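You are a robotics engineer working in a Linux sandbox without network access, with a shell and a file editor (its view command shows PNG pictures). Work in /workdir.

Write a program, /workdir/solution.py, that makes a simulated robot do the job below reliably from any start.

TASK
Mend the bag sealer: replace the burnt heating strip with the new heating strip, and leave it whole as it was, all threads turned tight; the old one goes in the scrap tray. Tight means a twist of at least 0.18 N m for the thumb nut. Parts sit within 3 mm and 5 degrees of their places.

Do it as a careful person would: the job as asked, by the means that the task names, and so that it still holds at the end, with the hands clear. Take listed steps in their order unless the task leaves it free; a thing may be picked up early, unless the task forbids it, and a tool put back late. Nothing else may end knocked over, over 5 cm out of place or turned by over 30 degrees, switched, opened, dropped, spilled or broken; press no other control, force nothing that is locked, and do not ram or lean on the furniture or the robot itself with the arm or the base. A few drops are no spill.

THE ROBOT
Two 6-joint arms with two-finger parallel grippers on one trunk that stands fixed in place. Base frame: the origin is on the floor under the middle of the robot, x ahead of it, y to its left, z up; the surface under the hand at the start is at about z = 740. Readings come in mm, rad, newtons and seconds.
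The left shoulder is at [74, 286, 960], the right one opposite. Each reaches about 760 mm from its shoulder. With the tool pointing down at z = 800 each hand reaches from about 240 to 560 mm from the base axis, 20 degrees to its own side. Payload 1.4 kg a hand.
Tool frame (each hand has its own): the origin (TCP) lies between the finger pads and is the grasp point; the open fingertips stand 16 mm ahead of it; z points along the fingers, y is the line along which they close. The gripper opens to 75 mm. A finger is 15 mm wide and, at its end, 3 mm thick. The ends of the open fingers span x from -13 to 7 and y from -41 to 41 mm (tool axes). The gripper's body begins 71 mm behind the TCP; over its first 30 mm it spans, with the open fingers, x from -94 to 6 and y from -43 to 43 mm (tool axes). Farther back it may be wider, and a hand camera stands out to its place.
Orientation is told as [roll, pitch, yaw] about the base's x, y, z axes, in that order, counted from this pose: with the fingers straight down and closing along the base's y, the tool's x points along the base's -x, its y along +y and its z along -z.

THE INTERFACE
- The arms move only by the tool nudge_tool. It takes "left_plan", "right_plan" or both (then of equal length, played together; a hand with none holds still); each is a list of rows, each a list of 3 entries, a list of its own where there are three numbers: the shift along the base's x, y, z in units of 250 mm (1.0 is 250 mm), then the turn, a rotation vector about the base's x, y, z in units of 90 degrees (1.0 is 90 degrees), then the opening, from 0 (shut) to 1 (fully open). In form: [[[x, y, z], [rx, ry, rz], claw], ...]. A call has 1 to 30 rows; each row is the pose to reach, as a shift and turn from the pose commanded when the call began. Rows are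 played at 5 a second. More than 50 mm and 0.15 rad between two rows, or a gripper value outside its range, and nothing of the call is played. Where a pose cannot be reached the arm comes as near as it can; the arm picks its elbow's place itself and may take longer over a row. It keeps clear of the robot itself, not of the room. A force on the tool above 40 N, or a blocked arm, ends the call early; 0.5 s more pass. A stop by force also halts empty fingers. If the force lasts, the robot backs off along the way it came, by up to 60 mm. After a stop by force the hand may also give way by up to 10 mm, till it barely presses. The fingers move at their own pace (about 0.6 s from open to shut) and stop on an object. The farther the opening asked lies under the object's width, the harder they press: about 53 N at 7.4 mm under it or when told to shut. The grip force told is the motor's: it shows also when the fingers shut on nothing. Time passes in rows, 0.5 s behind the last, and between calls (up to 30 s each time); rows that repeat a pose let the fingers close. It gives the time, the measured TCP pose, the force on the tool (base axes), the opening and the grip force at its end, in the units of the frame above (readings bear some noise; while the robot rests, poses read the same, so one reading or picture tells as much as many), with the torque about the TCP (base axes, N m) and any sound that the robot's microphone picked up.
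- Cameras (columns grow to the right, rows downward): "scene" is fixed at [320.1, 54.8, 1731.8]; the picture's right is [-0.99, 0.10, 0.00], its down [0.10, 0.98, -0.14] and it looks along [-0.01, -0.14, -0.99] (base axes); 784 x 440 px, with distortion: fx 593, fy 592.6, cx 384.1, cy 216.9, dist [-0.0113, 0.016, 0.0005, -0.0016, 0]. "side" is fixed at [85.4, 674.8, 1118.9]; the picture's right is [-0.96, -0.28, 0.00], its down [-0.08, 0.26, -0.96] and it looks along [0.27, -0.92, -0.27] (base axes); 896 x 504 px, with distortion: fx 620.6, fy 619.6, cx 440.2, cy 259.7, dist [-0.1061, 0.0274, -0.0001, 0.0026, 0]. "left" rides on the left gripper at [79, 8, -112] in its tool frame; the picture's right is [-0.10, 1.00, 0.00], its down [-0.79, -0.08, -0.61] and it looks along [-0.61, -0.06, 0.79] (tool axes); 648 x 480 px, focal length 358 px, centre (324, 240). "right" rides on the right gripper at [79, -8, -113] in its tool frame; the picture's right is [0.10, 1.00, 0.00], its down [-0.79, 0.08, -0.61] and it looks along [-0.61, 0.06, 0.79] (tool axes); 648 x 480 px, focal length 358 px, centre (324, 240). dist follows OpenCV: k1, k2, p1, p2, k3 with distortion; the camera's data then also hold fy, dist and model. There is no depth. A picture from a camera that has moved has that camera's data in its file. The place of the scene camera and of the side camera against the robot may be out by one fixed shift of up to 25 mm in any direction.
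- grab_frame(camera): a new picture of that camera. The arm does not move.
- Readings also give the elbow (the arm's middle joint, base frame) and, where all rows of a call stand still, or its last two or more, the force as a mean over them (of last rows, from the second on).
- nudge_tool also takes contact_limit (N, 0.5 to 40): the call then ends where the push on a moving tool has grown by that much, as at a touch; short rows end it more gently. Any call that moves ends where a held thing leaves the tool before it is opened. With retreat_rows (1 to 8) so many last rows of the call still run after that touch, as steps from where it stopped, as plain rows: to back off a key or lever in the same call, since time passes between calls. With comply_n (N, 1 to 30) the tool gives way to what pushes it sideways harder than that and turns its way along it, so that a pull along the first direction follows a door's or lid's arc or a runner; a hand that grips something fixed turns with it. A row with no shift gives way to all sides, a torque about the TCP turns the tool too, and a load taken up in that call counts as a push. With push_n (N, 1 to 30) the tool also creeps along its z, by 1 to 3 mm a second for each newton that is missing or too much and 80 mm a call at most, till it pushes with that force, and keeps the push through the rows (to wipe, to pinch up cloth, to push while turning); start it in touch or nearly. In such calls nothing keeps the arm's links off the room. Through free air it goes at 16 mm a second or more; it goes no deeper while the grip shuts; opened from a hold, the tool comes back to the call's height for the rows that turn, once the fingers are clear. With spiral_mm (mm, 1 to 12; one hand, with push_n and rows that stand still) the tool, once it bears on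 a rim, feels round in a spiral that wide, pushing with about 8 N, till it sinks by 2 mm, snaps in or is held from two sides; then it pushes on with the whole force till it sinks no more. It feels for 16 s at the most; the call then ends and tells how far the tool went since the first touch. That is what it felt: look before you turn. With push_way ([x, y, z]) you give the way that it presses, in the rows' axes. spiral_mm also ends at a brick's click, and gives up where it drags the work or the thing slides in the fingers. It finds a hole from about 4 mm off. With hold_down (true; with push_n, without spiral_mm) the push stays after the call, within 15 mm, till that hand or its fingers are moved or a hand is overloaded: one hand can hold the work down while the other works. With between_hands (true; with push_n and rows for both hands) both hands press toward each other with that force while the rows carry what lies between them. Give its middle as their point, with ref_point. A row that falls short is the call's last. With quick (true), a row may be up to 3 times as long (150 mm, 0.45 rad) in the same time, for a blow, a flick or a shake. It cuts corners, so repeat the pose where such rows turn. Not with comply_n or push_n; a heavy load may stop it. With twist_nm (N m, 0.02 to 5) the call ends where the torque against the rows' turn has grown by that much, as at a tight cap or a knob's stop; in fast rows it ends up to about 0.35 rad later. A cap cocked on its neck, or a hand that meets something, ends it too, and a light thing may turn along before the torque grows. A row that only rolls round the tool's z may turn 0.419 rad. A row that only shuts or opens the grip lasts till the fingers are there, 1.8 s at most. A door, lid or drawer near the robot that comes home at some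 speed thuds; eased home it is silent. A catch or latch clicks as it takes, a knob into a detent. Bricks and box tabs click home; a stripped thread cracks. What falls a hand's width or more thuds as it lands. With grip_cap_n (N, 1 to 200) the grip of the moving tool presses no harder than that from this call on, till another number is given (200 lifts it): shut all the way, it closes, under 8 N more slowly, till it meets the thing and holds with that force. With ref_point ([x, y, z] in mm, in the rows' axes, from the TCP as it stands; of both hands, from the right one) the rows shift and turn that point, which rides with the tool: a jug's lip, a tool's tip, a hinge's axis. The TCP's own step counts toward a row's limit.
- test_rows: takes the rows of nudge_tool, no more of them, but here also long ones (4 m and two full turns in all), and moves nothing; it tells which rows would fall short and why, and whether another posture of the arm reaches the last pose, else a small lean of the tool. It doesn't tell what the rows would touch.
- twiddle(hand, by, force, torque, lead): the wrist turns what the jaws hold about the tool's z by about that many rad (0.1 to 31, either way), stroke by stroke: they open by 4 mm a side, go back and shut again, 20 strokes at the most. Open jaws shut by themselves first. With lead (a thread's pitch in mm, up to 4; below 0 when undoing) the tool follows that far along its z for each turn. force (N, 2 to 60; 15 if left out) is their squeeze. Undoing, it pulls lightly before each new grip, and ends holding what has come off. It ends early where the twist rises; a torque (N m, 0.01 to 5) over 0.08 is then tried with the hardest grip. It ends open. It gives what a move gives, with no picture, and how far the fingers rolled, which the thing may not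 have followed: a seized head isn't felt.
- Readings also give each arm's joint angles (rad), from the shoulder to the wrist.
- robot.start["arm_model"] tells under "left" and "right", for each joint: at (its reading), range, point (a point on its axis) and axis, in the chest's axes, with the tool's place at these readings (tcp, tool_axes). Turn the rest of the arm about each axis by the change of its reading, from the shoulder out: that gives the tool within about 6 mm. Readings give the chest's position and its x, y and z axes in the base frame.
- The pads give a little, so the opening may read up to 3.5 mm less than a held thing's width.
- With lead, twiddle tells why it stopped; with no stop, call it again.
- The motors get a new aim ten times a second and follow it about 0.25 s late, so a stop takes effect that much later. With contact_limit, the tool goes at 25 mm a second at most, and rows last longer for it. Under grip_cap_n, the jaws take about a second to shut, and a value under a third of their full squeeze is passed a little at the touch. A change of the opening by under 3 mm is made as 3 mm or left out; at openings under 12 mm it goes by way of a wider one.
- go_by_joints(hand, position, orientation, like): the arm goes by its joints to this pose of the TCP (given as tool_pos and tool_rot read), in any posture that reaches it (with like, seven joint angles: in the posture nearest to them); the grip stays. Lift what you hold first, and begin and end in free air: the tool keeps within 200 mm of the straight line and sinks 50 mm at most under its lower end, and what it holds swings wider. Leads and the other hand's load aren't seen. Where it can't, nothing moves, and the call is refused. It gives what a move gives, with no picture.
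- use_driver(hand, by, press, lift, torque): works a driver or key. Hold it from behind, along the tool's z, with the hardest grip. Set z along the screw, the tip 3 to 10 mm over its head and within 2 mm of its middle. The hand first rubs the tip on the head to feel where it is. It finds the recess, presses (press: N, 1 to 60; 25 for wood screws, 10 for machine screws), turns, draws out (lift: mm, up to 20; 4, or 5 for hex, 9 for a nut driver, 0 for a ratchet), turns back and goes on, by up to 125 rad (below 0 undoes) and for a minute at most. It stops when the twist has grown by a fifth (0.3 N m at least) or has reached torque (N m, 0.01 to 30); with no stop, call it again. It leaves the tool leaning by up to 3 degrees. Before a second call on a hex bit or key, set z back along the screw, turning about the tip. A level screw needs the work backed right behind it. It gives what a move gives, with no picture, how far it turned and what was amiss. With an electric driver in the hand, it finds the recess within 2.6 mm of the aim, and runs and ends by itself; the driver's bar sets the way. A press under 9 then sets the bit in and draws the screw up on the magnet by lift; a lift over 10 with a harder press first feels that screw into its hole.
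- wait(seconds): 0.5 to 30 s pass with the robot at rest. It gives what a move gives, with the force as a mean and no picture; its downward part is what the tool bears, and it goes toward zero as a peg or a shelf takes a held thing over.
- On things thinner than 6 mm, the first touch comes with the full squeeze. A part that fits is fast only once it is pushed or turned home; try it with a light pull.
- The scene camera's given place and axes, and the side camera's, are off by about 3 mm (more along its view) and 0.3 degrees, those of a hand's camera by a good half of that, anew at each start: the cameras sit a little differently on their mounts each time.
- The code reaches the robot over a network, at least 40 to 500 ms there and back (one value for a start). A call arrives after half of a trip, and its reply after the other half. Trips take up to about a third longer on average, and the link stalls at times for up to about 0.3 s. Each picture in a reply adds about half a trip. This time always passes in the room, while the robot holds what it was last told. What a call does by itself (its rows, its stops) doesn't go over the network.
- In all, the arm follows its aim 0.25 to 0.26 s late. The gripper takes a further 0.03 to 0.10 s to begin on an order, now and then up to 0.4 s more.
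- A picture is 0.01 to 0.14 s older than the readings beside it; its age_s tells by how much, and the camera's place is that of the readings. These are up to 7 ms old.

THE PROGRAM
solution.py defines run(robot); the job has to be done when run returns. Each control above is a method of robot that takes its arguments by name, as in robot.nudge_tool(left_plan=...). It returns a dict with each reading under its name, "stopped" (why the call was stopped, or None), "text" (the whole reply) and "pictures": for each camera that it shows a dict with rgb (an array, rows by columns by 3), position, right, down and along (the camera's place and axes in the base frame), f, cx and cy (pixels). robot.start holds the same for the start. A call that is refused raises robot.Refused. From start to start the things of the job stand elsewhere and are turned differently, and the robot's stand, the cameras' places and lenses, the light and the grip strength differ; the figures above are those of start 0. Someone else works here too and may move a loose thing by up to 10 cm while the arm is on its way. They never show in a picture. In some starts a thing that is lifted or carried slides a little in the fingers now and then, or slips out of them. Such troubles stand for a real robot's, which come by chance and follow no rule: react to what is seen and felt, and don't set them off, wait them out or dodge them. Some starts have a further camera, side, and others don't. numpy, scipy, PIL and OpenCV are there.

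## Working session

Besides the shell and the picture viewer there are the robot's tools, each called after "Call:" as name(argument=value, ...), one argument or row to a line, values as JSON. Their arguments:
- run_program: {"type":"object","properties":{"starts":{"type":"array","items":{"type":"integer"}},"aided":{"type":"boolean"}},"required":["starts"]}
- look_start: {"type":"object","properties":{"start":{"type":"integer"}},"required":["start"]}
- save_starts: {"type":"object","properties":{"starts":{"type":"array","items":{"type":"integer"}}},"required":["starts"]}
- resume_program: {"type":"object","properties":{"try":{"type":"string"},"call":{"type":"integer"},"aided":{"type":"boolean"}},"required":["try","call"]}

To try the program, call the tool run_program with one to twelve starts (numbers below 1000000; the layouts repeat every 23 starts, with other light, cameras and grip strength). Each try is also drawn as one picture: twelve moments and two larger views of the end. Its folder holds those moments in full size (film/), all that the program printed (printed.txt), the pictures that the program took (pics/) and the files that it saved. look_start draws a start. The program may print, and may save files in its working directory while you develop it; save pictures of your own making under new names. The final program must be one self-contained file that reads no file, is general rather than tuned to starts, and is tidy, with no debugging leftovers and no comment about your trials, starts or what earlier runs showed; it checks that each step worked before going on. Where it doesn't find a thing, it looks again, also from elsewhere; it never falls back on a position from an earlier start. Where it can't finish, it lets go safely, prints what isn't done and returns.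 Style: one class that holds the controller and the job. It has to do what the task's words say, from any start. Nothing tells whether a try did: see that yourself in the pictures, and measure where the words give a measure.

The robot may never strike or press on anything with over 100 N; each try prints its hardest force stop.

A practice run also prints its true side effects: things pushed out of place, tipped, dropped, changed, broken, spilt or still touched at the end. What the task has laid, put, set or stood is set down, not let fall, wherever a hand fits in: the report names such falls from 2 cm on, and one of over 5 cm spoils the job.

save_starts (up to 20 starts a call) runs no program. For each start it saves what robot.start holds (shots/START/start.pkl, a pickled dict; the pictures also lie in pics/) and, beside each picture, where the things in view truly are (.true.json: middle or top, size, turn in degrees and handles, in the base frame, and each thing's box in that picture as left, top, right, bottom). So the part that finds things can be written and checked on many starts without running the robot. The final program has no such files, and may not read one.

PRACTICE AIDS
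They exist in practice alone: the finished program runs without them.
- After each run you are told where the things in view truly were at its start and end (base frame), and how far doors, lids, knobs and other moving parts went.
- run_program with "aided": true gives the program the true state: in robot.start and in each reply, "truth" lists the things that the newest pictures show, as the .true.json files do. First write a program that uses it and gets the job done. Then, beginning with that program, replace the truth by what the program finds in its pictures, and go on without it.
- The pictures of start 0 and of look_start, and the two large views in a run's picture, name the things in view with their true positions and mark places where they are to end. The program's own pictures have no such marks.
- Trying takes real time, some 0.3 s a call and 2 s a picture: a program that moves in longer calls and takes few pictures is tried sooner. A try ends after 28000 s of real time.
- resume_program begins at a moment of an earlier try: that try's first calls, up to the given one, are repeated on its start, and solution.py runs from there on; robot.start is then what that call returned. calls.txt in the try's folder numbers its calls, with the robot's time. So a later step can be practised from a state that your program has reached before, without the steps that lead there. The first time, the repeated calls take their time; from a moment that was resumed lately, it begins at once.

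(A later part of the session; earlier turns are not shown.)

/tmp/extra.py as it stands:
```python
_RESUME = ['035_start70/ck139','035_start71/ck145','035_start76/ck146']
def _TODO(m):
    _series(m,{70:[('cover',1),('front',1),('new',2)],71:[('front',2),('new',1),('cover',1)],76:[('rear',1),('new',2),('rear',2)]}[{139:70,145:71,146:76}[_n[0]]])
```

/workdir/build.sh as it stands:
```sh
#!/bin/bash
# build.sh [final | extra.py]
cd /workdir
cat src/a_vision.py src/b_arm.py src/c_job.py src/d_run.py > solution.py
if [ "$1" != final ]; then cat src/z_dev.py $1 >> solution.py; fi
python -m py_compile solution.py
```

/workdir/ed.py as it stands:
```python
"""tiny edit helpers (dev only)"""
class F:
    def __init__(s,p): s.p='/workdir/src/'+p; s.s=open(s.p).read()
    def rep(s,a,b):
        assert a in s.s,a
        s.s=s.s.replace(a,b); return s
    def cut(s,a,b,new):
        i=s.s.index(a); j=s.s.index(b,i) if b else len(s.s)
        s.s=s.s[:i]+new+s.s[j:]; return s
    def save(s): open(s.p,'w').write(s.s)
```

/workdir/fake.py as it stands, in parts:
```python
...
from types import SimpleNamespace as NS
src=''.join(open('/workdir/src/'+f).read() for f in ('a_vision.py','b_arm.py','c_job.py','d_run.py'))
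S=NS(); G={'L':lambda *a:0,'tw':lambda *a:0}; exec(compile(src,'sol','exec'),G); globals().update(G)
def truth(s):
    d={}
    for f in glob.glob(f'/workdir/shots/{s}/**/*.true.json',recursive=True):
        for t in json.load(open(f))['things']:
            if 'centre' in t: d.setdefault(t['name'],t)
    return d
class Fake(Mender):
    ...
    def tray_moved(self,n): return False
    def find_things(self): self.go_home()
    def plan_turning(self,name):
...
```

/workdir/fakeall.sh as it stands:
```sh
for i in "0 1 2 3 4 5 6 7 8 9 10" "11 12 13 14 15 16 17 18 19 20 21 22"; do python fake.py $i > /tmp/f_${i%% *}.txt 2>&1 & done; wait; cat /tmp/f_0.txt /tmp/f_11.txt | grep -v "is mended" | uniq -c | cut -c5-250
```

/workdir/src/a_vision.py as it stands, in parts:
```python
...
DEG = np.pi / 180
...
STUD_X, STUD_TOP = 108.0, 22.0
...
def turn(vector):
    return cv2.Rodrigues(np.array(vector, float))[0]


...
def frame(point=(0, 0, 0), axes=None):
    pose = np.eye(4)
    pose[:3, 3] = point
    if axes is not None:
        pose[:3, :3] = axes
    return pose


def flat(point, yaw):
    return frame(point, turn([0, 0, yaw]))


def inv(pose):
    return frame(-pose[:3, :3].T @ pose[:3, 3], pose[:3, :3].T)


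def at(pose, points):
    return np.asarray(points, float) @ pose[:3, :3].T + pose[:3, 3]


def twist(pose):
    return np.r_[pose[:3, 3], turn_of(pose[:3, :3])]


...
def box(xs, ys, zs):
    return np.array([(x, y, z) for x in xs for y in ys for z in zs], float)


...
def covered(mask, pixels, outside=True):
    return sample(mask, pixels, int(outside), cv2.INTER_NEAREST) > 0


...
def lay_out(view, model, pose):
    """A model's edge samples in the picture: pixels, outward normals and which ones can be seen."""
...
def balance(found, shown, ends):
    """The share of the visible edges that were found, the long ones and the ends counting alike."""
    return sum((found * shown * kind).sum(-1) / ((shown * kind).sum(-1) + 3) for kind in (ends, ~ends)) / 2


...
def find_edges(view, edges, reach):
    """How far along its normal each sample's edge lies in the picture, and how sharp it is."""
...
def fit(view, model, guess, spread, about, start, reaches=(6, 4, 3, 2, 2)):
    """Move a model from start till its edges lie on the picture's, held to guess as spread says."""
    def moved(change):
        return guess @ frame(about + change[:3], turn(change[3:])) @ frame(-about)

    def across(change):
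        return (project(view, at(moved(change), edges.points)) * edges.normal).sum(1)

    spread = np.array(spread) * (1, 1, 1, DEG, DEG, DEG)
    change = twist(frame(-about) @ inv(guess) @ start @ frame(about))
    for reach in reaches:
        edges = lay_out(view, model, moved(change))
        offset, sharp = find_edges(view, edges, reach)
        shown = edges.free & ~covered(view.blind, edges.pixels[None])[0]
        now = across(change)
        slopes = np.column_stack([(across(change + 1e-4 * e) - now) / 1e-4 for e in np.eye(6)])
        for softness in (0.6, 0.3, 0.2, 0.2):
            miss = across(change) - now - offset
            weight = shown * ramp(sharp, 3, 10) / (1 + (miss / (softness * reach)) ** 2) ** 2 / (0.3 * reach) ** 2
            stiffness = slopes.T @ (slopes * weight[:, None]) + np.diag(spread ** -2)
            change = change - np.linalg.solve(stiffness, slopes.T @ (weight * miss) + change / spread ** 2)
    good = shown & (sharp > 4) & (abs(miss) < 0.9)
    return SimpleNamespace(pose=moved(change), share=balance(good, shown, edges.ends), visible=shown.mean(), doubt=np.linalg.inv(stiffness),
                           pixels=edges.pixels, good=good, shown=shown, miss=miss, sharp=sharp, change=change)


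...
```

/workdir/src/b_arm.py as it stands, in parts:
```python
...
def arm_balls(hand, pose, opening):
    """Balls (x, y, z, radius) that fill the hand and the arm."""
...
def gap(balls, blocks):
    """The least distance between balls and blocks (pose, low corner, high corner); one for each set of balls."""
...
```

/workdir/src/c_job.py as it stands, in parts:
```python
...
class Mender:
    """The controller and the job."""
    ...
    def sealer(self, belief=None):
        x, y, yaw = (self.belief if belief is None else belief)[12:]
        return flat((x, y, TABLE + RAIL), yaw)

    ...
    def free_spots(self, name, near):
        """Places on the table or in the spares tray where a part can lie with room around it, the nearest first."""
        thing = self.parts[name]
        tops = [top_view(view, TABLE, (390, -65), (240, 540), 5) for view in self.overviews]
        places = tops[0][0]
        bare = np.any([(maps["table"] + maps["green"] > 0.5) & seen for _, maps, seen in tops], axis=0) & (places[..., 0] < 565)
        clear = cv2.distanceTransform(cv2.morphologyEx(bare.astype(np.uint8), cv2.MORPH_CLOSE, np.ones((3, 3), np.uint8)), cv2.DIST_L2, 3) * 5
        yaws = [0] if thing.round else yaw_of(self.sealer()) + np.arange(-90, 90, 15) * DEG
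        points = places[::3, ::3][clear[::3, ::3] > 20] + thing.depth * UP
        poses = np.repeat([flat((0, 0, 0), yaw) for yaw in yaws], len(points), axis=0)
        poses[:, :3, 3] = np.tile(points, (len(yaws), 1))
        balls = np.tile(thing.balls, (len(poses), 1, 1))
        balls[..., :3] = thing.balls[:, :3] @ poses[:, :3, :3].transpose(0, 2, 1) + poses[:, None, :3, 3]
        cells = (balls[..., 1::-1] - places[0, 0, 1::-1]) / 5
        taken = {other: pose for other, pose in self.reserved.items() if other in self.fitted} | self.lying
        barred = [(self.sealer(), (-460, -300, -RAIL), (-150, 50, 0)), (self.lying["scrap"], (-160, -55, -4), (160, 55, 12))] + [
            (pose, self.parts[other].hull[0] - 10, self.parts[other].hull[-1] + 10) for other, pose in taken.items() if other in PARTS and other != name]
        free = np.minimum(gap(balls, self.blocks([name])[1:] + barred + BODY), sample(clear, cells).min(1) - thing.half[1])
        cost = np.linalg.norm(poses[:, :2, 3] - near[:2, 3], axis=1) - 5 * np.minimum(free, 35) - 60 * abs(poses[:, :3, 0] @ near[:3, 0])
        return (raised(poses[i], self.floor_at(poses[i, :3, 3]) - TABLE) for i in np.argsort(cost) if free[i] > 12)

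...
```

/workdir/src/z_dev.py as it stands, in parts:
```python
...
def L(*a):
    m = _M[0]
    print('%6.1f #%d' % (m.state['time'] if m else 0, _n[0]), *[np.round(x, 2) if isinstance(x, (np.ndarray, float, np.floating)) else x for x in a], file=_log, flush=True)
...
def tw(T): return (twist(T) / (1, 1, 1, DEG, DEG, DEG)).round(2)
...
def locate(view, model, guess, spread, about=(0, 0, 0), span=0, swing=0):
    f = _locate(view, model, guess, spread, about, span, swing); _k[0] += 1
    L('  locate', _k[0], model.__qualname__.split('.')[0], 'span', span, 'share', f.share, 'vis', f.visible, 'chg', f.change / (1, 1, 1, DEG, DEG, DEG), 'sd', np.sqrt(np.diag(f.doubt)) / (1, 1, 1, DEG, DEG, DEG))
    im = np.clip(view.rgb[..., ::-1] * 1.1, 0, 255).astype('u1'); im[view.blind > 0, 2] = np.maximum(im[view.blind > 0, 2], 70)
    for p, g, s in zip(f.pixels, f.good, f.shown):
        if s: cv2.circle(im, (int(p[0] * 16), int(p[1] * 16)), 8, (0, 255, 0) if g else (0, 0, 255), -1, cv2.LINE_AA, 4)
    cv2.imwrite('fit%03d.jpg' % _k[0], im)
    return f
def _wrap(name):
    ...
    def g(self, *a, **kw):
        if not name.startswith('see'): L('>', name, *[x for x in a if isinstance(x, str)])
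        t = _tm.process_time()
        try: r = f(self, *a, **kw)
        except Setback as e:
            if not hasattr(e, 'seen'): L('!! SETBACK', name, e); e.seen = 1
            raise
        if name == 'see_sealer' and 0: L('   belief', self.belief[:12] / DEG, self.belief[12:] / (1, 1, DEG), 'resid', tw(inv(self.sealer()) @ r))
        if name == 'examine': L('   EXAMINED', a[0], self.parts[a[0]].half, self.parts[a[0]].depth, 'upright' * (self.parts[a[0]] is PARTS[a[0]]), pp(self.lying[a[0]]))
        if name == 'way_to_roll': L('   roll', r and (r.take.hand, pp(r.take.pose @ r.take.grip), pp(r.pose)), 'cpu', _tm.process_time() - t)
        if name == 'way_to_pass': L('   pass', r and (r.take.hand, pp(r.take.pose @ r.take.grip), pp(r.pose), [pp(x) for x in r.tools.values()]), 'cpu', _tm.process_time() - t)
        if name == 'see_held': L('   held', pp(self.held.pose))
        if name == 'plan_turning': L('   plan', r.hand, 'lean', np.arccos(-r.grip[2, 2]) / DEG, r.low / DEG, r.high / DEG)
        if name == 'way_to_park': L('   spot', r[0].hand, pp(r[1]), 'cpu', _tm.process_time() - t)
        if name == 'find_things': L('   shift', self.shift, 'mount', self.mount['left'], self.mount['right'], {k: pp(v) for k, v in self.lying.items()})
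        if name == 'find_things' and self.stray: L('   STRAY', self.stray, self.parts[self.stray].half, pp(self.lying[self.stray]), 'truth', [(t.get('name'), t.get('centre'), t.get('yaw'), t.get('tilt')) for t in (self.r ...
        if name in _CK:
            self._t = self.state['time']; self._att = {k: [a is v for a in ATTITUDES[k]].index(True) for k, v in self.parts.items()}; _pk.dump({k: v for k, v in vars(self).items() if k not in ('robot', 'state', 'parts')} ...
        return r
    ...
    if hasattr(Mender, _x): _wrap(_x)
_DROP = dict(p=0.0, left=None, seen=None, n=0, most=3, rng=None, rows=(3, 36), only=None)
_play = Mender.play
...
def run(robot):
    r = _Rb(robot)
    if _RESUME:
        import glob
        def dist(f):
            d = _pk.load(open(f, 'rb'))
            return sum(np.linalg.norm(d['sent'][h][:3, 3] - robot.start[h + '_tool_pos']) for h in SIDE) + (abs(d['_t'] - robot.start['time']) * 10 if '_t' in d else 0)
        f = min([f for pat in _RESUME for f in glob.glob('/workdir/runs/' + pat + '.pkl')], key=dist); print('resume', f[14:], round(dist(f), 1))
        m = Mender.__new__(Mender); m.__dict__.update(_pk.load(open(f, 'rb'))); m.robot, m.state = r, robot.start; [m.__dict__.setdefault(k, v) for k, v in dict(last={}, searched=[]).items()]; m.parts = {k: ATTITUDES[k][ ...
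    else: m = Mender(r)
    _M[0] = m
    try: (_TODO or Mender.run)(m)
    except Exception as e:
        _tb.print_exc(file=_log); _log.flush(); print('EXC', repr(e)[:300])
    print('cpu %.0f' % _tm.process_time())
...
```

```bash
cd /workdir && python - <<'E'
from ed import F
import re
for n in ('c_job.py','d_run.py'):
    f=F(n); f.s=re.sub(r"\n *L\('.*","",f.s); f.save()
f=F('a_vision.py')
f.rep('''    return SimpleNamespace(pose=moved(change), share=balance(good, shown, edges.ends), visible=shown.mean(), doubt=np.linalg.inv(stiffness),
                           pixels=edges.pixels, good=good, shown=shown, miss=miss, sharp=sharp, change=change)
''','''    return SimpleNamespace(pose=moved(change), doubt=np.linalg.inv(stiffness),
                           share=balance(good, shown, edges.ends), visible=shown.mean())
''').save()
f=F('z_dev.py')
f.rep("_k[0] += 1\n","""_k[0] += 1
    e = lay_out(view, model, f.pose); o, sh = find_edges(view, e, 2); f.pixels = e.pixels; f.shown = e.free & ~covered(view.blind, e.pixels[None])[0]; f.good = (sh > 4) & (abs(o) < 0.9)
    f.change = twist(frame(np.negative(about)) @ inv(guess) @ f.pose @ frame(about))
""")
f.rep("L('   shift', self.shift,","L('   shift', tw(self.correction),")
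f.rep("dict(last={}, searched=[]).items()]","dict(last={}, searched=[], correction=frame(m.__dict__.get('shift', (0, 0, 0))), anchor=m.sealer()).items()]")
f.rep("_DROP = dict(","""import sys as _sys
_held_off = Mender.held_off
def _held_off2(self, goal):
    r = _held_off(self, goal); fr = _sys._getframe(1)
    src = _SRC[fr.f_lineno - 1] if _SRC else ''
    tag = 'above' if 'aside @ goal' in src else 'peck' if 'catch - 1' in src else 'down' if 'off = ' in src else 'astray' if 'astray' in src else fr.f_code.co_name
    L('   ' + tag, fr.f_locals.get('attempt', ''), r[0], r[1] / DEG); return r
Mender.held_off = _held_off2
try: _SRC = open(_held_off.__code__.co_filename).read().split('\\n')
except Exception: _SRC = None
_is_seated = Mender.is_seated
def _is_seated2(self, seat, pose):
    holes = box((-STUD_X, STUD_X), (0,), (0,)); L('   seated', *(at(inv(seat) @ pose, holes) - holes)); return _is_seated(self, seat, pose)
Mender.is_seated = _is_seated2
_DROP = dict(""")
f.save()
E
grep -n "L(" src/[abcd]*.py; sed -i 's/    def find_things(self): self.go_home()/    def find_things(self): self.go_home()/' fake.py; ./build.sh final; python -m pyflakes solution.py 2>&1 | head; wc solution.py; awk 'length>140' solution.py | wc -l;  awk 'length>120' solution.py | wc -l; bash fakeall.sh | cut -c1-170
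```

```text
python3.13: No module named pyflakes
 1647 11064 87735 solution.py
6
49
  1 0 ok ->(525,85) ->(345,-275) cover:r0 ->(375,-95) old:r0 ->(326,146) new:r0 cover:r0 front:l25 rear:r10 t720 cpu5 leaf42
  1 1 ok ->(495,145) ->(300,-290) cover:r0 ->(375,85) old:l20 ->(383,282) new:r0 cover:r0 front:l15 rear:r0 t704 cpu6 leaf68
  1 2 ok ->(450,145) ->(345,-230) cover:r0 ->(345,-50) old:l10 ->(366,228) new:r0 cover:r0 front:l15 rear:r10 t708 cpu6 leaf97
  1 3 ok ->(495,100) ->(330,-275) cover:r0 ->(375,-50) old:l30 ->(397,174) new:r0 cover:r0 front:l20 rear:r10 t716 cpu5 leaf63
  1 4 ok ->(390,160) ->(300,-260) cover:r0 ->(345,-20) old:l0 ->(344,268) new:r0 cover:r0 front:l15 rear:r0 t704 cpu6 leaf999
  1 5 ok ->(375,160) ->(345,-215) cover:r0 ->(345,-35) old:l0 ->(391,277) new:r0 cover:r0 front:l15 rear:r10 t713 cpu6 leaf97
  1 6 ok ->(405,25) ->(375,-65) cover:r0 ->(240,190) old:r10 ->(418,123) new:r0 cover:r0 front:l25 rear:r0 t706 cpu9 leaf138
  1 7 ok ->(345,25) ->(510,-275) cover:r0 ->(390,-50) old:r0 ->(364,136) new:r0 cover:r0 front:r15 rear:r0 t680 cpu5 leaf9
  1 8 ok ->(435,160) ->(330,-245) cover:r0 ->(405,-230) old:l10 ->(383,276) new:r0 cover:r0 front:l15 rear:r15 t711 cpu10 leaf999
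  1 9 ok new:r24 ->(270,-155) ->(525,130) ->(255,-380) cover:r0 ->(375,55) old:r0 ->(326,144) new:r0 cover:r0 front:l15 rear:r10 t740 cpu7 leaf7
  1 10 ok ->(330,-35) ->(360,-380) cover:r0 ->(405,55) old:r0 ->(390,-200) old:l20 ->(379,182) new:r0 cover:r0 front:r15 rear:r15 t725 cpu8 leaf999
  1 11 ok ->(315,55) ->(345,-320) cover:r0 ->(330,-125) old:l10 ->(352,161) new:r0 cover:r0 front:l15 rear:r15 t689 cpu7 leaf107
  1 12 ok ->(360,55) ->(345,-20) cover:r0 ->(525,-110) old:r0 ->(319,157) new:r0 cover:r0 front:l15 rear:r0 t692 cpu10 leaf45
  1 13 ok ->(405,100) ->(390,-260) cover:r0 ->(360,-65) old:l20 ->(385,193) new:r0 cover:r0 front:l15 rear:r15 t698 cpu6 leaf94
  1 14 ok ->(510,85) ->(345,-275) cover:r0 ->(225,-215) old:r0 ->(420,-20) old:l0 ->(406,271) new:r0 cover:r0 front:l35 rear:r0 t758 cpu8 leaf999
  1 15 ok ->(435,55) ->(240,-380) cover:r0 ->(525,-140) old:r0 ->(348,146) new:r0 cover:r0 front:r15 rear:r10 t700 cpu10 leaf33
  1 16 ok ->(495,40) ->(390,-320) cover:r0 ->(345,-140) old:r0 ->(338,145) new:r0 cover:r0 front:l15 rear:r15 t684 cpu7 leaf78
  1 17 ok ->(315,115) ->(345,-200) cover:r0 ->(300,-260) old:l0 ->(461,255) new:r0 cover:r0 front:l15 rear:r10 t730 cpu10 leaf999
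  1 18 ok ->(435,-5) ->(360,-365) cover:r0 ->(345,-185) old:r0 ->(336,150) new:r0 cover:r0 front:r15 rear:r15 t694 cpu6 leaf999
  1 19 ok ->(495,-5) ->(300,-410) cover:r0 ->(360,-200) old:r0 ->(361,126) new:r0 cover:r0 front:r15 rear:r10 t700 cpu5 leaf57
  1 20 ok ->(450,-35) ->(420,-335) cover:r0 ->(240,-155) old:r0 ->(405,25) old:l0 ->(433,180) new:r0 cover:r0 front:r30 rear:r15 t739 cpu7 leaf999
  1 21 ok ->(285,40) ->(390,-275) cover:r0 ->(375,-95) old:r0 ->(347,126) new:r0 cover:r0 front:l15 rear:r10 t703 cpu5 leaf71
  1 22 ok ->(510,160) ->(375,-215) cover:r0 ->(330,145) old:r0 ->(375,-35) old:l0 ->(338,276) new:r0 cover:r0 front:l15 rear:r10 t748 cpu8 leaf40
```

```bash
cd /workdir && cat > t29.py <<'E'
from fake import *
def pp(T): return '%s %s' % (T[:3, 3].round(0), (Rotation.from_matrix(T[:3, :3]).as_euler('xyz') / DEG).round(0))
for s in range(23):
    lf=truth(s).get('bag sealer leaflet'); print(s, lf and (lf['centre'],lf['size'],lf['yaw']))
class F2(Fake):
    def play(self,hand,poses,*a,**k):
        lf=self.T['bag sealer leaflet']; Q=flat((*lf['centre'][:2],740),np.radians(lf['yaw'])); Q=Q@flat((0,0,0),np.pi*(Q[0,1]<0))
        blk=[(Q@frame((0,-lf['size'][1]/2,0),turn([-28*DEG,0,0])),(-210,0,0),(210,20,300))]
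        g=[gap(arm_balls(hand,p,30),blk) for p in poses]; i=int(np.argmin(g))
        if g[i]<30:
            b=arm_balls(hand,poses[i],30); j=int(np.argmin([gap(x[None],blk) for x in b]))
            print('  ',hand,round(g[i]),pp(poses[i]),j,b[j].round(),[f.f_code.co_name for f in (sys._getframe(1),sys._getframe(2),sys._getframe(3))])
        return Fake.play(self,hand,poses,*a,**k)
for s in (7,9): print(s); F2(s).run()
E
python t29.py
```

```text
0 ([674.0, -124.0, 873.0], [420.0, 193.0, 265.0], -91.0)
1 ([723.0, -102.0, 873.0], [420.0, 193.0, 265.0], -79.0)
2 ([673.0, -18.0, 873.0], [420.0, 193.0, 265.0], -95.0)
3 ([672.0, -107.0, 873.0], [420.0, 193.0, 265.0], -93.0)
4 None
5 ([671.0, -83.0, 873.0], [420.0, 193.0, 265.0], -106.0)
6 ([722.0, -174.0, 873.0], [420.0, 193.0, 265.0], -100.0)
7 ([674.0, -147.0, 873.0], [420.0, 193.0, 265.0], -93.0)
8 None
9 ([676.0, -97.0, 873.0], [420.0, 193.0, 265.0], -81.0)
10 None
11 ([674.0, -106.0, 873.0], [420.0, 193.0, 265.0], -87.0)
12 ([678.0, -103.0, 873.0], [420.0, 193.0, 265.0], -77.0)
13 ([676.0, -152.0, 873.0], [420.0, 193.0, 265.0], -87.0)
14 None
15 ([676.0, -120.0, 873.0], [420.0, 193.0, 265.0], -87.0)
16 ([679.0, -91.0, 873.0], [420.0, 193.0, 265.0], -95.0)
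17 None
18 None
19 ([677.0, -177.0, 873.0], [420.0, 193.0, 265.0], -92.0)
20 None
21 ([672.0, -124.0, 873.0], [420.0, 193.0, 265.0], -89.0)
22 ([674.0, 7.0, 873.0], [420.0, 193.0, 265.0], -93.0)
7
   right 22 [ 511. -276.  788.] [-180.    0.  133.] 9 [ 591. -316.  868.   18.] ['travel', 'put', 'put']
   right 16 [ 511. -276.  774.] [-180.    0.  133.] 9 [ 591. -316.  854.   18.] ['go', 'put', 'put']
   right 9 [ 511. -276.  758.] [-180.    0.  133.] 9 [ 591. -316.  838.   18.] ['go', 'lower', 'put']
   right 9 [ 511. -276.  758.] [-180.    0.  133.] 9 [ 591. -316.  838.   18.] ['let_go', 'put', 'put']
   right 9 [ 511. -276.  758.] [-180.    0.  133.] 9 [ 591. -316.  838.   18.] ['set_fingers', 'let_go', 'put']
   right 13 [ 511. -276.  768.] [-180.    0.  133.] 9 [ 591. -316.  848.   18.] ['go', 'rise', 'let_go']
   right 22 [ 511. -276.  788.] [-180.    0.  133.] 9 [ 591. -316.  868.   18.] ['travel', 'approach', 'fetch']
   right 18 [ 511. -276.  778.] [-180.    0.  133.] 9 [ 591. -316.  858.   18.] ['go', 'settle', 'approach']
   right 9 [ 511. -276.  760.] [-180.    0.  133.] 9 [ 591. -316.  840.   18.] ['go', 'lower', 'approach']
   right 9 [ 511. -276.  760.] [-180.    0.  133.] 9 [ 591. -316.  840.   18.] ['set_fingers', 'shut_on', 'grasp']
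   right 11 [ 511. -276.  764.] [-180.    0.  133.] 9 [ 591. -316.  844.   18.] ['go', 'rise', 'lift']
The sealer is mended.
9
   left 17 [522. 131. 789.] [180.  15. 160.] 7 [592. 128. 864.  12.] ['travel', 'put', 'put']
   left 14 [522. 131. 775.] [180.  15. 160.] 17 [578.  88. 850.  12.] ['go', 'put', 'put']
   left 7 [522. 131. 760.] [180.  15. 160.] 17 [578.  88. 835.  12.] ['go', 'lower', 'put']
   left 7 [522. 131. 760.] [180.  15. 160.] 17 [578.  88. 835.  12.] ['let_go', 'put', 'put']
   left 7 [522. 131. 760.] [180.  15. 160.] 17 [578.  88. 835.  12.] ['set_fingers', 'let_go', 'put']
   left 12 [522. 131. 769.] [180.  15. 160.] 17 [578.  88. 844.  12.] ['go', 'rise', 'let_go']
   left 17 [522. 131. 789.] [180.  15. 160.] 7 [592. 128. 864.  12.] ['travel', 'approach', 'fetch']
   left 15 [522. 131. 780.] [180.  15. 160.] 7 [592. 128. 855.  12.] ['go', 'settle', 'approach']
   left 8 [522. 131. 761.] [180.  15. 160.] 17 [578.  88. 836.  12.] ['go', 'lower', 'approach']
   left 8 [522. 131. 761.] [180.  15. 160.] 17 [578.  88. 836.  12.] ['set_fingers', 'shut_on', 'grasp']
   left 10 [522. 131. 765.] [180.  15. 160.] 17 [578.  88. 840.  12.] ['go', 'rise', 'lift']
   left 25 [511. 110. 808.] [180.  15. 157.] 7 [581. 103. 883.  12.] ['travel', 'start_nut', 'screw_on']
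The sealer is mended.
```

```bash
cd /workdir && python - <<'E'
from ed import F
f=F('c_job.py')
f.rep('''        cost = np.linalg.norm(poses[:, :2, 3] - near[:2, 3], axis=1) - 5 * np.minimum(free, 35) - 60 * abs(poses[:, :3, 0] @ near[:3, 0])
''','''        cost = (np.linalg.norm(poses[:, :2, 3] - near[:2, 3], axis=1) + 4 * np.maximum(0, poses[:, 0, 3] - 480)
                - 5 * np.minimum(free, 35) - 60 * abs(poses[:, :3, 0] @ near[:3, 0]))
''').save()
E
bash fakeall.sh | cut -c1-170
```

```text
  1 0 ok ->(315,10) ->(345,-275) cover:r0 ->(375,-95) old:r0 ->(326,146) new:r0 cover:r0 front:l25 rear:r10 t720 cpu5 leaf100
  1 1 ok ->(480,145) ->(300,-290) cover:r0 ->(375,85) old:l20 ->(383,282) new:r0 cover:r0 front:l15 rear:r0 t708 cpu6 leaf100
  1 2 ok ->(450,145) ->(345,-230) cover:r0 ->(345,-50) old:l10 ->(366,228) new:r0 cover:r0 front:l15 rear:r10 t708 cpu5 leaf97
  1 3 ok ->(480,100) ->(330,-275) cover:r0 ->(375,-50) old:l30 ->(397,174) new:r0 cover:r0 front:l20 rear:r10 t716 cpu5 leaf76
  1 4 ok ->(390,160) ->(300,-260) cover:r0 ->(345,-20) old:l0 ->(344,268) new:r0 cover:r0 front:l15 rear:r0 t704 cpu6 leaf999
  1 5 ok ->(375,160) ->(345,-215) cover:r0 ->(345,-35) old:l0 ->(391,277) new:r0 cover:r0 front:l15 rear:r10 t713 cpu6 leaf97
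  1 6 ok ->(405,25) ->(375,-65) cover:r0 ->(240,190) old:r10 ->(418,123) new:r0 cover:r0 front:l25 rear:r0 t706 cpu9 leaf138
  1 7 ok ->(345,25) ->(495,-305) cover:r0 ->(390,-50) old:r0 ->(364,136) new:r0 cover:r0 front:r15 rear:r0 t681 cpu5 leaf23
  1 8 ok ->(435,160) ->(330,-245) cover:r0 ->(405,-230) old:l10 ->(383,276) new:r0 cover:r0 front:l15 rear:r15 t711 cpu10 leaf999
  1 9 ok new:r24 ->(270,-155) ->(405,250) ->(255,-380) cover:r0 ->(375,55) old:r0 ->(326,144) new:r0 cover:r0 front:l15 rear:r10 t739 cpu7 leaf105
  1 10 ok ->(330,-35) ->(360,-380) cover:r0 ->(405,55) old:r0 ->(390,-200) old:l20 ->(379,182) new:r0 cover:r0 front:r15 rear:r15 t725 cpu8 leaf999
  1 11 ok ->(315,55) ->(345,-320) cover:r0 ->(330,-125) old:l10 ->(352,161) new:r0 cover:r0 front:l15 rear:r15 t689 cpu6 leaf107
  1 12 ok ->(360,55) ->(345,-20) cover:r0 ->(525,-110) old:r0 ->(319,157) new:r0 cover:r0 front:l15 rear:r0 t692 cpu9 leaf45
  1 13 ok ->(405,100) ->(390,-260) cover:r0 ->(360,-65) old:l20 ->(385,193) new:r0 cover:r0 front:l15 rear:r15 t698 cpu5 leaf94
  1 14 ok ->(480,40) ->(345,-275) cover:r0 ->(225,-215) old:r0 ->(420,-5) old:l0 ->(406,271) new:r0 cover:r0 front:l35 rear:r0 t758 cpu7 leaf999
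  1 15 ok ->(330,-5) ->(240,-380) cover:r0 ->(420,70) old:r0 ->(348,146) new:r0 cover:r0 front:r15 rear:r10 t707 cpu7 leaf134
  1 16 ok ->(480,70) ->(390,-320) cover:r0 ->(345,-140) old:r0 ->(338,145) new:r0 cover:r0 front:l15 rear:r15 t683 cpu7 leaf78
  1 17 ok ->(315,115) ->(345,-200) cover:r0 ->(300,-260) old:l0 ->(461,255) new:r0 cover:r0 front:l15 rear:r10 t730 cpu10 leaf999
  1 18 ok ->(435,-5) ->(360,-365) cover:r0 ->(345,-185) old:r0 ->(336,150) new:r0 cover:r0 front:r15 rear:r15 t694 cpu6 leaf999
  1 19 ok ->(480,-5) ->(300,-410) cover:r0 ->(360,-200) old:r0 ->(361,126) new:r0 cover:r0 front:r15 rear:r10 t702 cpu5 leaf67
  1 20 ok ->(450,-35) ->(420,-335) cover:r0 ->(240,-155) old:r0 ->(405,25) old:l0 ->(433,180) new:r0 cover:r0 front:r30 rear:r15 t739 cpu7 leaf999
  1 21 ok ->(285,40) ->(390,-275) cover:r0 ->(375,-95) old:r0 ->(347,126) new:r0 cover:r0 front:l15 rear:r10 t703 cpu5 leaf71
  1 22 ok ->(510,160) ->(375,-215) cover:r0 ->(330,145) old:r0 ->(375,-35) old:l0 ->(338,276) new:r0 cover:r0 front:l15 rear:r10 t748 cpu7 leaf40
```

```bash
cd /workdir && ./build.sh && rm -rf src_bak7 && cp -r src src_bak7
```

```text
(no output)
```

Call:
run_program(
  starts=[91,92,93,94,95,96,97,98,99,100,102,107],
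)

```text
start 91: the program ran to its end; ended at 1123 s after 453 calls; force stops 0; side effects: none; picture: runs/051_start91/film.png
truly, at the start (base frame, mm): bag sealer middle [478.0, -62.0, 803.0], turned -90.0 degrees; new heating strip middle [248.0, -108.0, 748.0], turned -100.0 degrees; strip cover middle [482.0, -34.0, 823.0], turned -90.0 degrees; thumb nut middle [483.0, 74.0, 836.0], turned -90.0 degrees; thumb nut middle [482.0, -142.0, 836.0], turned -90.0 degrees; burnt heating strip middle [482.0, -34.0, 821.0], turned -90.0 degrees; scrap tray top [338.0, 276.0, 744.0], turned -171.0 degrees; spares tray middle [243.0, -107.0, 748.0], turned -100.0 degrees; sealer arm middle [481.0, -336.0, 958.0], turned to 140.0 degrees (shut 0.0, open 140.0); scrap tray middle [338.0, 276.0, 748.0], turned -171.0 degrees
truly, at the end (base frame, mm): bag sealer middle [478.0, -62.0, 803.0], turned -90.0 degrees; new heating strip middle [483.0, -33.0, 821.0], turned -90.0 degrees; strip cover middle [483.0, -33.0, 823.0], turned -90.0 degrees; thumb nut middle [482.0, 74.0, 836.0], turned -155.0 degrees; thumb nut middle [482.0, -142.0, 836.0], turned -141.0 degrees; burnt heating strip middle [338.0, 272.0, 748.0], turned 11.0 degrees; scrap tray top [338.0, 276.0, 744.0], turned -171.0 degrees; sealer arm middle [481.0, -336.0, 958.0], turned to 140.0 degrees (shut 0.0, open 140.0); scrap tray middle [338.0, 276.0, 748.0], turned -171.0 degrees; spares tray middle [243.0, -107.0, 748.0], turned -100.0 degrees
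truly, parts that move: sealer arm turns from 0 (shut) to 140 (open) degrees: 140 at the start, 140 to 140 on the way, 140 at the end
The sealer is mended.
cpu 29

start 92: the program ran to its end; ended at 1018 s after 506 calls; force stops 0; side effects: none; picture: runs/051_start92/film.png
truly, at the start (base frame, mm): bag sealer middle [472.0, -126.0, 803.0], turned -97.0 degrees; new heating strip middle [277.0, -247.0, 748.0], turned -95.0 degrees; strip cover middle [480.0, -98.0, 823.0], turned -97.0 degrees; thumb nut middle [493.0, 9.0, 836.0], turned -97.0 degrees; thumb nut middle [466.0, -206.0, 836.0], turned -97.0 degrees; burnt heating strip middle [480.0, -98.0, 821.0], turned -97.0 degrees; scrap tray top [326.0, 146.0, 744.0], turned 174.0 degrees; spares tray middle [256.0, -241.0, 748.0], turned -101.0 degrees; sealer arm middle [441.0, -398.0, 958.0], turned to 140.0 degrees (shut 0.0, open 140.0); scrap tray middle [326.0, 146.0, 748.0], turned 174.0 degrees; bag sealer leaflet middle [674.0, -124.0, 873.0], turned -91.0 degrees
truly, at the end (base frame, mm): bag sealer middle [472.0, -126.0, 803.0], turned -97.0 degrees; new heating strip middle [480.0, -98.0, 821.0], turned 83.0 degrees; strip cover middle [481.0, -98.0, 823.0], turned -97.0 degrees; thumb nut middle [493.0, 9.0, 836.0], turned -113.0 degrees; thumb nut middle [466.0, -206.0, 836.0], turned -134.0 degrees; burnt heating strip middle [337.0, 148.0, 748.0], turned 175.0 degrees; scrap tray top [326.0, 146.0, 744.0], turned 174.0 degrees; sealer arm middle [441.0, -398.0, 958.0], turned to 140.0 degrees (shut 0.0, open 140.0); scrap tray middle [326.0, 146.0, 748.0], turned 174.0 degrees; spares tray middle [256.0, -241.0, 748.0], turned -101.0 degrees
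truly, parts that move: sealer arm turns from 0 (shut) to 140 (open) degrees: 140 at the start, 140 to 140 on the way, 140 at the end
Setback: the new strip slipped out of the fingers.
Setback: the left hand missed the new strip.
The sealer is mended.
cpu 68

start 93: the program ran to its end; ended at 942 s after 351 calls; force stops 0; side effects: none; picture: runs/051_start93/film.png
truly, at the start (base frame, mm): bag sealer middle [468.0, -73.0, 803.0], turned -99.0 degrees; new heating strip middle [283.0, -43.0, 748.0], turned 107.0 degrees; strip cover middle [476.0, -46.0, 823.0], turned -99.0 degrees; thumb nut middle [493.0, 60.0, 836.0], turned -99.0 degrees; thumb nut middle [460.0, -153.0, 836.0], turned -99.0 degrees; scrap tray top [383.0, 282.0, 744.0], turned -174.0 degrees; sealer arm middle [431.0, -345.0, 958.0], turned to 140.0 degrees (shut 0.0, open 140.0); spares tray middle [295.0, -78.0, 748.0], turned -86.0 degrees; scrap tray middle [383.0, 282.0, 748.0], turned -174.0 degrees; bag sealer leaflet middle [723.0, -102.0, 873.0], turned -79.0 degrees
truly, at the end (base frame, mm): bag sealer middle [468.0, -73.0, 803.0], turned -98.0 degrees; new heating strip middle [476.0, -45.0, 821.0], turned 82.0 degrees; strip cover middle [477.0, -45.0, 823.0], turned -98.0 degrees; thumb nut middle [491.0, 61.0, 836.0], turned -156.0 degrees; thumb nut middle [460.0, -153.0, 836.0], turned -166.0 degrees; burnt heating strip middle [383.0, 279.0, 748.0], turned 6.0 degrees; scrap tray top [383.0, 282.0, 744.0], turned -174.0 degrees; sealer arm middle [432.0, -345.0, 958.0], turned to 140.0 degrees (shut 0.0, open 140.0); scrap tray middle [383.0, 282.0, 748.0], turned -174.0 degrees; spares tray middle [295.0, -78.0, 748.0], turned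 -86.0 degrees
truly, parts that move: sealer arm turns from 0 (shut) to 140 (open) degrees: 140 at the start, 140 to 140 on the way, 140 at the end
The sealer is mended.
cpu 25

start 94: the program ran to its end; ended at 823 s after 363 calls; force stops 0; side effects: none; picture: runs/051_start94/film.png
truly, at the start (base frame, mm): bag sealer middle [446.0, -79.0, 803.0], turned -88.0 degrees; new heating strip middle [237.0, -75.0, 748.0], turned -92.0 degrees; strip cover middle [449.0, -51.0, 823.0], turned -88.0 degrees; thumb nut middle [445.0, 57.0, 836.0], turned -88.0 degrees; thumb nut middle [454.0, -159.0, 836.0], turned -88.0 degrees; burnt heating strip middle [449.0, -51.0, 821.0], turned -88.0 degrees; scrap tray top [366.0, 228.0, 744.0], turned -161.0 degrees; sealer arm middle [461.0, -353.0, 958.0], turned to 140.0 degrees (shut 0.0, open 140.0); spares tray middle [232.0, -75.0, 748.0], turned -92.0 degrees; scrap tray middle [366.0, 228.0, 748.0], turned -161.0 degrees; bag sealer leaflet middle [673.0, -18.0, 873.0], turned -95.0 degrees
truly, at the end (base frame, mm): bag sealer middle [446.0, -79.0, 803.0], turned -88.0 degrees; new heating strip middle [449.0, -50.0, 821.0], turned -88.0 degrees; strip cover middle [450.0, -51.0, 823.0], turned -88.0 degrees; thumb nut middle [445.0, 57.0, 836.0], turned -155.0 degrees; thumb nut middle [454.0, -159.0, 836.0], turned -136.0 degrees; burnt heating strip middle [370.0, 229.0, 748.0], turned 18.0 degrees; scrap tray top [366.0, 228.0, 744.0], turned -161.0 degrees; sealer arm middle [461.0, -353.0, 958.0], turned to 140.0 degrees (shut 0.0, open 140.0); scrap tray middle [366.0, 228.0, 748.0], turned -161.0 degrees; spares tray middle [232.0, -75.0, 748.0], turned -92.0 degrees
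truly, parts that move: sealer arm turns from 0 (shut) to 140 (open) degrees: 140 at the start, 140 to 140 on the way, 140 at the end
The sealer is mended.
cpu 22

start 95: the program ran to its end; ended at 795 s after 375 calls; force stops 0; side effects: none; picture: runs/051_start95/film.png
truly, at the start (base frame, mm): bag sealer middle [467.0, -121.0, 803.0], turned -98.0 degrees; new heating strip middle [275.0, -66.0, 748.0], turned -90.0 degrees; strip cover middle [475.0, -94.0, 823.0], turned -98.0 degrees; thumb nut middle [490.0, 13.0, 836.0], turned -98.0 degrees; thumb nut middle [460.0, -201.0, 836.0], turned -98.0 degrees; scrap tray top [377.0, 194.0, 744.0], turned 180.0 degrees; sealer arm middle [432.0, -393.0, 958.0], turned to 140.0 degrees (shut 0.0, open 140.0); spares tray middle [270.0, -66.0, 748.0], turned -90.0 degrees; scrap tray middle [377.0, 194.0, 748.0], turned 180.0 degrees; bag sealer leaflet middle [672.0, -107.0, 873.0], turned -93.0 degrees
truly, at the end (base frame, mm): bag sealer middle [467.0, -121.0, 803.0], turned -98.0 degrees; new heating strip middle [476.0, -93.0, 821.0], turned -98.0 degrees; strip cover middle [476.0, -93.0, 823.0], turned -98.0 degrees; thumb nut middle [491.0, 13.0, 836.0], turned -159.0 degrees; thumb nut middle [460.0, -201.0, 836.0], turned -137.0 degrees; burnt heating strip middle [402.0, 176.0, 748.0], turned -1.0 degrees; scrap tray top [377.0, 194.0, 744.0], turned 180.0 degrees; sealer arm middle [432.0, -393.0, 958.0], turned to 140.0 degrees (shut 0.0, open 140.0); scrap tray middle [377.0, 194.0, 748.0], turned 180.0 degrees; spares tray middle [270.0, -66.0, 748.0], turned -90.0 degrees
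truly, parts that move: sealer arm turns from 0 (shut) to 140 (open) degrees: 140 at the start, 140 to 140 on the way, 140 at the end
The sealer is mended.
cpu 23

start 96: the program ran to its end; ended at 873 s after 382 calls; force stops 0; side effects: none; picture: runs/051_start96/film.png
truly, at the start (base frame, mm): bag sealer middle [442.0, -47.0, 803.0], turned -97.0 degrees; new heating strip middle [244.0, -80.0, 748.0], turned 88.0 degrees; strip cover middle [450.0, -20.0, 823.0], turned -97.0 degrees; thumb nut middle [463.0, 88.0, 836.0], turned -97.0 degrees; thumb nut middle [436.0, -127.0, 836.0], turned -97.0 degrees; burnt heating strip middle [450.0, -20.0, 821.0], turned -97.0 degrees; scrap tray top [344.0, 268.0, 744.0], turned 178.0 degrees; sealer arm middle [411.0, -319.0, 958.0], turned to 140.0 degrees (shut 0.0, open 140.0); scrap tray middle [344.0, 268.0, 748.0], turned 178.0 degrees; spares tray middle [248.0, -53.0, 748.0], turned -90.0 degrees; bag sealer leaflet middle [675.0, 57.0, 873.0], turned -85.0 degrees
truly, at the end (base frame, mm): bag sealer middle [442.0, -47.0, 803.0], turned -98.0 degrees; new heating strip middle [451.0, -19.0, 821.0], turned 82.0 degrees; strip cover middle [451.0, -20.0, 823.0], turned -97.0 degrees; thumb nut middle [464.0, 88.0, 836.0], turned -160.0 degrees; thumb nut middle [436.0, -127.0, 836.0], turned -170.0 degrees; burnt heating strip middle [357.0, 262.0, 748.0], turned -2.0 degrees; scrap tray top [344.0, 268.0, 744.0], turned 178.0 degrees; sealer arm middle [410.0, -319.0, 958.0], turned to 140.0 degrees (shut 0.0, open 140.0); scrap tray middle [344.0, 268.0, 748.0], turned 178.0 degrees; spares tray middle [248.0, -53.0, 748.0], turned -90.0 degrees
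truly, parts that move: sealer arm turns from 0 (shut) to 140 (open) degrees: 140 at the start, 140 to 140 on the way, 140 at the end
The sealer is mended.
cpu 24

start 97: the program ran to its end; ended at 1056 s after 429 calls; force stops 0; side effects: none; picture: runs/051_start97/film.png
truly, at the start (base frame, mm): bag sealer middle [445.0, -44.0, 803.0], turned -89.0 degrees; new heating strip middle [221.0, -89.0, 748.0], turned 93.0 degrees; strip cover middle [449.0, -16.0, 823.0], turned -89.0 degrees; thumb nut middle [447.0, 92.0, 836.0], turned -89.0 degrees; thumb nut middle [451.0, -124.0, 836.0], turned -89.0 degrees; burnt heating strip middle [449.0, -16.0, 821.0], turned -89.0 degrees; scrap tray top [391.0, 277.0, 744.0], turned 177.0 degrees; sealer arm middle [454.0, -318.0, 958.0], turned to 140.0 degrees (shut 0.0, open 140.0); spares tray middle [245.0, -61.0, 748.0], turned -99.0 degrees; scrap tray middle [391.0, 277.0, 748.0], turned 177.0 degrees; bag sealer leaflet middle [670.0, -84.0, 873.0], turned -106.0 degrees
truly, at the end (base frame, mm): bag sealer middle [445.0, -44.0, 803.0], turned -89.0 degrees; new heating strip middle [449.0, -15.0, 821.0], turned 91.0 degrees; strip cover middle [450.0, -15.0, 823.0], turned -89.0 degrees; thumb nut middle [447.0, 92.0, 836.0], turned -157.0 degrees; thumb nut middle [451.0, -124.0, 836.0], turned -122.0 degrees; burnt heating strip middle [395.0, 281.0, 748.0], turned -3.0 degrees; scrap tray top [391.0, 277.0, 744.0], turned 177.0 degrees; sealer arm middle [454.0, -318.0, 958.0], turned to 140.0 degrees (shut 0.0, open 140.0); scrap tray middle [391.0, 277.0, 748.0], turned 177.0 degrees; spares tray middle [244.0, -61.0, 748.0], turned -99.0 degrees
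truly, parts that move: sealer arm turns from 0 (shut) to 140 (open) degrees: 140 at the start, 140 to 140 on the way, 140 at the end
Setback: the sealer isn't where it was.
The sealer is mended.
cpu 32

start 98: the program ran to its end; ended at 972 s after 401 calls; force stops 0; side effects: none; picture: runs/051_start98/film.png
truly, at the start (base frame, mm): bag sealer middle [460.0, -120.0, 803.0], turned -104.0 degrees; new heating strip middle [254.0, -145.0, 748.0], turned 95.0 degrees; strip cover middle [471.0, -94.0, 823.0], turned -104.0 degrees; thumb nut middle [497.0, 11.0, 836.0], turned -104.0 degrees; thumb nut middle [445.0, -199.0, 836.0], turned -104.0 degrees; burnt heating strip middle [471.0, -94.0, 821.0], turned -104.0 degrees; scrap tray top [438.0, 143.0, 744.0], turned -180.0 degrees; sealer arm middle [398.0, -387.0, 958.0], turned to 140.0 degrees (shut 0.0, open 140.0); spares tray middle [281.0, -122.0, 748.0], turned -84.0 degrees; scrap tray middle [438.0, 143.0, 748.0], turned -180.0 degrees
truly, at the end (base frame, mm): bag sealer middle [460.0, -120.0, 803.0], turned -104.0 degrees; new heating strip middle [472.0, -93.0, 821.0], turned 76.0 degrees; strip cover middle [472.0, -93.0, 823.0], turned -104.0 degrees; thumb nut middle [497.0, 11.0, 836.0], turned -103.0 degrees; thumb nut middle [444.0, -199.0, 836.0], turned -167.0 degrees; burnt heating strip middle [435.0, 127.0, 748.0], turned -179.0 degrees; scrap tray top [438.0, 143.0, 744.0], turned -180.0 degrees; sealer arm middle [397.0, -387.0, 958.0], turned to 140.0 degrees (shut 0.0, open 140.0); spares tray middle [281.0, -122.0, 748.0], turned -84.0 degrees; scrap tray middle [438.0, 143.0, 748.0], turned -180.0 degrees
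truly, parts that move: sealer arm turns from 0 (shut) to 140 (open) degrees: 140 at the start, 140 to 140 on the way, 140 at the end
Setback: the strip cover isn't down on both studs.
The sealer is mended.
cpu 40

start 99: the program ran to its end; ended at 797 s after 356 calls; force stops 0; side effects: none; picture: runs/051_start99/film.png
truly, at the start (base frame, mm): bag sealer middle [441.0, -194.0, 803.0], turned -113.0 degrees; new heating strip middle [246.0, -168.0, 748.0], turned -89.0 degrees; strip cover middle [456.0, -170.0, 823.0], turned -113.0 degrees; thumb nut middle [497.0, -70.0, 836.0], turned -113.0 degrees; thumb nut middle [414.0, -270.0, 836.0], turned -113.0 degrees; scrap tray top [364.0, 136.0, 744.0], turned -165.0 degrees; sealer arm middle [339.0, -449.0, 958.0], turned to 140.0 degrees (shut 0.0, open 140.0); spares tray middle [241.0, -168.0, 748.0], turned -89.0 degrees; scrap tray middle [364.0, 136.0, 748.0], turned -165.0 degrees; bag sealer leaflet middle [674.0, -147.0, 873.0], turned -93.0 degrees
truly, at the end (base frame, mm): bag sealer middle [442.0, -194.0, 803.0], turned -113.0 degrees; new heating strip middle [457.0, -170.0, 821.0], turned -113.0 degrees; strip cover middle [457.0, -169.0, 823.0], turned -113.0 degrees; thumb nut middle [498.0, -70.0, 836.0], turned -168.0 degrees; thumb nut middle [414.0, -270.0, 836.0], turned -151.0 degrees; burnt heating strip middle [369.0, 135.0, 748.0], turned -165.0 degrees; scrap tray top [364.0, 136.0, 744.0], turned -165.0 degrees; sealer arm middle [339.0, -449.0, 958.0], turned to 140.0 degrees (shut 0.0, open 140.0); spares tray middle [241.0, -168.0, 748.0], turned -89.0 degrees; scrap tray middle [364.0, 136.0, 748.0], turned -165.0 degrees
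truly, parts that move: sealer arm turns from 0 (shut) to 140 (open) degrees: 140 at the start, 140 to 140 on the way, 140 at the end
The sealer is mended.
cpu 20

start 100: the program ran to its end; ended at 82 s after 73 calls; force stops 0; side effects: none; picture: runs/051_start100/film.png
truly, at the start (base frame, mm): bag sealer middle [466.0, -63.0, 803.0], turned -75.0 degrees; new heating strip middle [288.0, -2.0, 748.0], turned -88.0 degrees; strip cover middle [462.0, -34.0, 823.0], turned -75.0 degrees; thumb nut middle [435.0, 70.0, 836.0], turned -75.0 degrees; thumb nut middle [490.0, -139.0, 836.0], turned -75.0 degrees; scrap tray top [383.0, 276.0, 744.0], turned -176.0 degrees; spares tray middle [284.0, -27.0, 748.0], turned -97.0 degrees; scrap tray middle [383.0, 276.0, 748.0], turned -176.0 degrees; sealer arm middle [539.0, -327.0, 958.0], turned to 140.0 degrees (shut 0.0, open 140.0)
truly, at the end (base frame, mm): bag sealer middle [466.0, -63.0, 803.0], turned -75.0 degrees; new heating strip middle [288.0, -2.0, 748.0], turned -88.0 degrees; strip cover middle [462.0, -34.0, 823.0], turned -75.0 degrees; thumb nut middle [435.0, 70.0, 836.0], turned -75.0 degrees; thumb nut middle [490.0, -139.0, 836.0], turned -75.0 degrees; scrap tray top [383.0, 276.0, 744.0], turned -176.0 degrees; sealer arm middle [539.0, -327.0, 958.0], turned to 140.0 degrees (shut 0.0, open 140.0); scrap tray middle [383.0, 276.0, 748.0], turned -176.0 degrees; spares tray middle [284.0, -27.0, 748.0], turned -97.0 degrees
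truly, parts that move: sealer arm turns from 0 (shut) to 140 (open) degrees: 140 at the start, 140 to 140 on the way, 140 at the end
Setback: the sealer isn't where it was.
Setback: the sealer isn't where it was.
Setback: the sealer isn't where it was.
Setback: the sealer isn't where it was.
Setback: the sealer isn't where it was.
Setback: the sealer isn't where it was.
Setback: the sealer isn't where it was.
Setback: the sealer isn't where it was.
Not done: find the things; take the front nut off; take the rear nut off; take the cover off; lay the burnt strip in the scrap tray; fit the new strip; fit the strip cover; screw the front nut on; screw the rear nut on.
cpu 11

start 102: the program ran to its end; ended at 1113 s after 472 calls; force stops 0; side effects: none; picture: runs/051_start102/film.png
truly, at the start (base frame, mm): bag sealer middle [485.0, -179.0, 803.0], turned -87.0 degrees; new heating strip middle [308.0, -178.0, 748.0], turned 107.0 degrees; strip cover middle [488.0, -151.0, 823.0], turned -87.0 degrees; thumb nut middle [482.0, -43.0, 836.0], turned -87.0 degrees; thumb nut middle [493.0, -259.0, 836.0], turned -87.0 degrees; burnt heating strip middle [488.0, -151.0, 821.0], turned -87.0 degrees; scrap tray top [379.0, 182.0, 744.0], turned 171.0 degrees; scrap tray middle [379.0, 182.0, 748.0], turned 171.0 degrees; sealer arm middle [502.0, -453.0, 958.0], turned to 140.0 degrees (shut 0.0, open 140.0); spares tray middle [306.0, -146.0, 748.0], turned -93.0 degrees
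truly, at the end (base frame, mm): bag sealer middle [485.0, -179.0, 803.0], turned -87.0 degrees; new heating strip middle [489.0, -150.0, 821.0], turned -87.0 degrees; strip cover middle [489.0, -150.0, 823.0], turned -87.0 degrees; thumb nut middle [483.0, -43.0, 836.0], turned -154.0 degrees; thumb nut middle [493.0, -259.0, 836.0], turned -122.0 degrees; burnt heating strip middle [387.0, 179.0, 748.0], turned 170.0 degrees; scrap tray top [379.0, 182.0, 744.0], turned 171.0 degrees; sealer arm middle [502.0, -453.0, 958.0], turned to 140.0 degrees (shut 0.0, open 140.0); spares tray middle [307.0, -146.0, 748.0], turned -93.0 degrees; scrap tray middle [379.0, 182.0, 748.0], turned 171.0 degrees
truly, parts that move: sealer arm turns from 0 (shut) to 140 (open) degrees: 140 at the start, 140 to 140 on the way, 140 at the end
Setback: the strip cover isn't down on both studs.
The sealer is mended.
cpu 41

start 107: the program ran to its end; ended at 924 s after 383 calls; force stops 0; side effects: none; picture: runs/051_start107/film.png
truly, at the start (base frame, mm): bag sealer middle [415.0, -167.0, 803.0], turned -99.0 degrees; new heating strip middle [257.0, -173.0, 748.0], turned -89.0 degrees; strip cover middle [423.0, -140.0, 823.0], turned -99.0 degrees; thumb nut middle [440.0, -33.0, 836.0], turned -99.0 degrees; thumb nut middle [406.0, -246.0, 836.0], turned -99.0 degrees; burnt heating strip middle [423.0, -140.0, 821.0], turned -99.0 degrees; scrap tray top [341.0, 165.0, 744.0], turned -161.0 degrees; sealer arm middle [376.0, -438.0, 958.0], turned to 140.0 degrees (shut 0.0, open 140.0); spares tray middle [252.0, -173.0, 748.0], turned -89.0 degrees; scrap tray middle [341.0, 165.0, 748.0], turned -161.0 degrees; bag sealer leaflet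 middle [676.0, -120.0, 873.0], turned -87.0 degrees
truly, at the end (base frame, mm): bag sealer middle [415.0, -167.0, 803.0], turned -99.0 degrees; new heating strip middle [424.0, -139.0, 821.0], turned -99.0 degrees; strip cover middle [424.0, -139.0, 823.0], turned -99.0 degrees; thumb nut middle [440.0, -33.0, 836.0], turned -170.0 degrees; thumb nut middle [406.0, -246.0, 836.0], turned -148.0 degrees; burnt heating strip middle [358.0, 153.0, 748.0], turned -160.0 degrees; scrap tray top [341.0, 165.0, 744.0], turned -161.0 degrees; sealer arm middle [376.0, -438.0, 958.0], turned to 140.0 degrees (shut 0.0, open 140.0); spares tray middle [252.0, -173.0, 748.0], turned -89.0 degrees; scrap tray middle [341.0, 165.0, 748.0], turned -161.0 degrees
truly, parts that move: sealer arm turns from 0 (shut) to 140 (open) degrees: 140 at the start, 140 to 140 on the way, 140 at the end
The sealer is mended.
cpu 24
```

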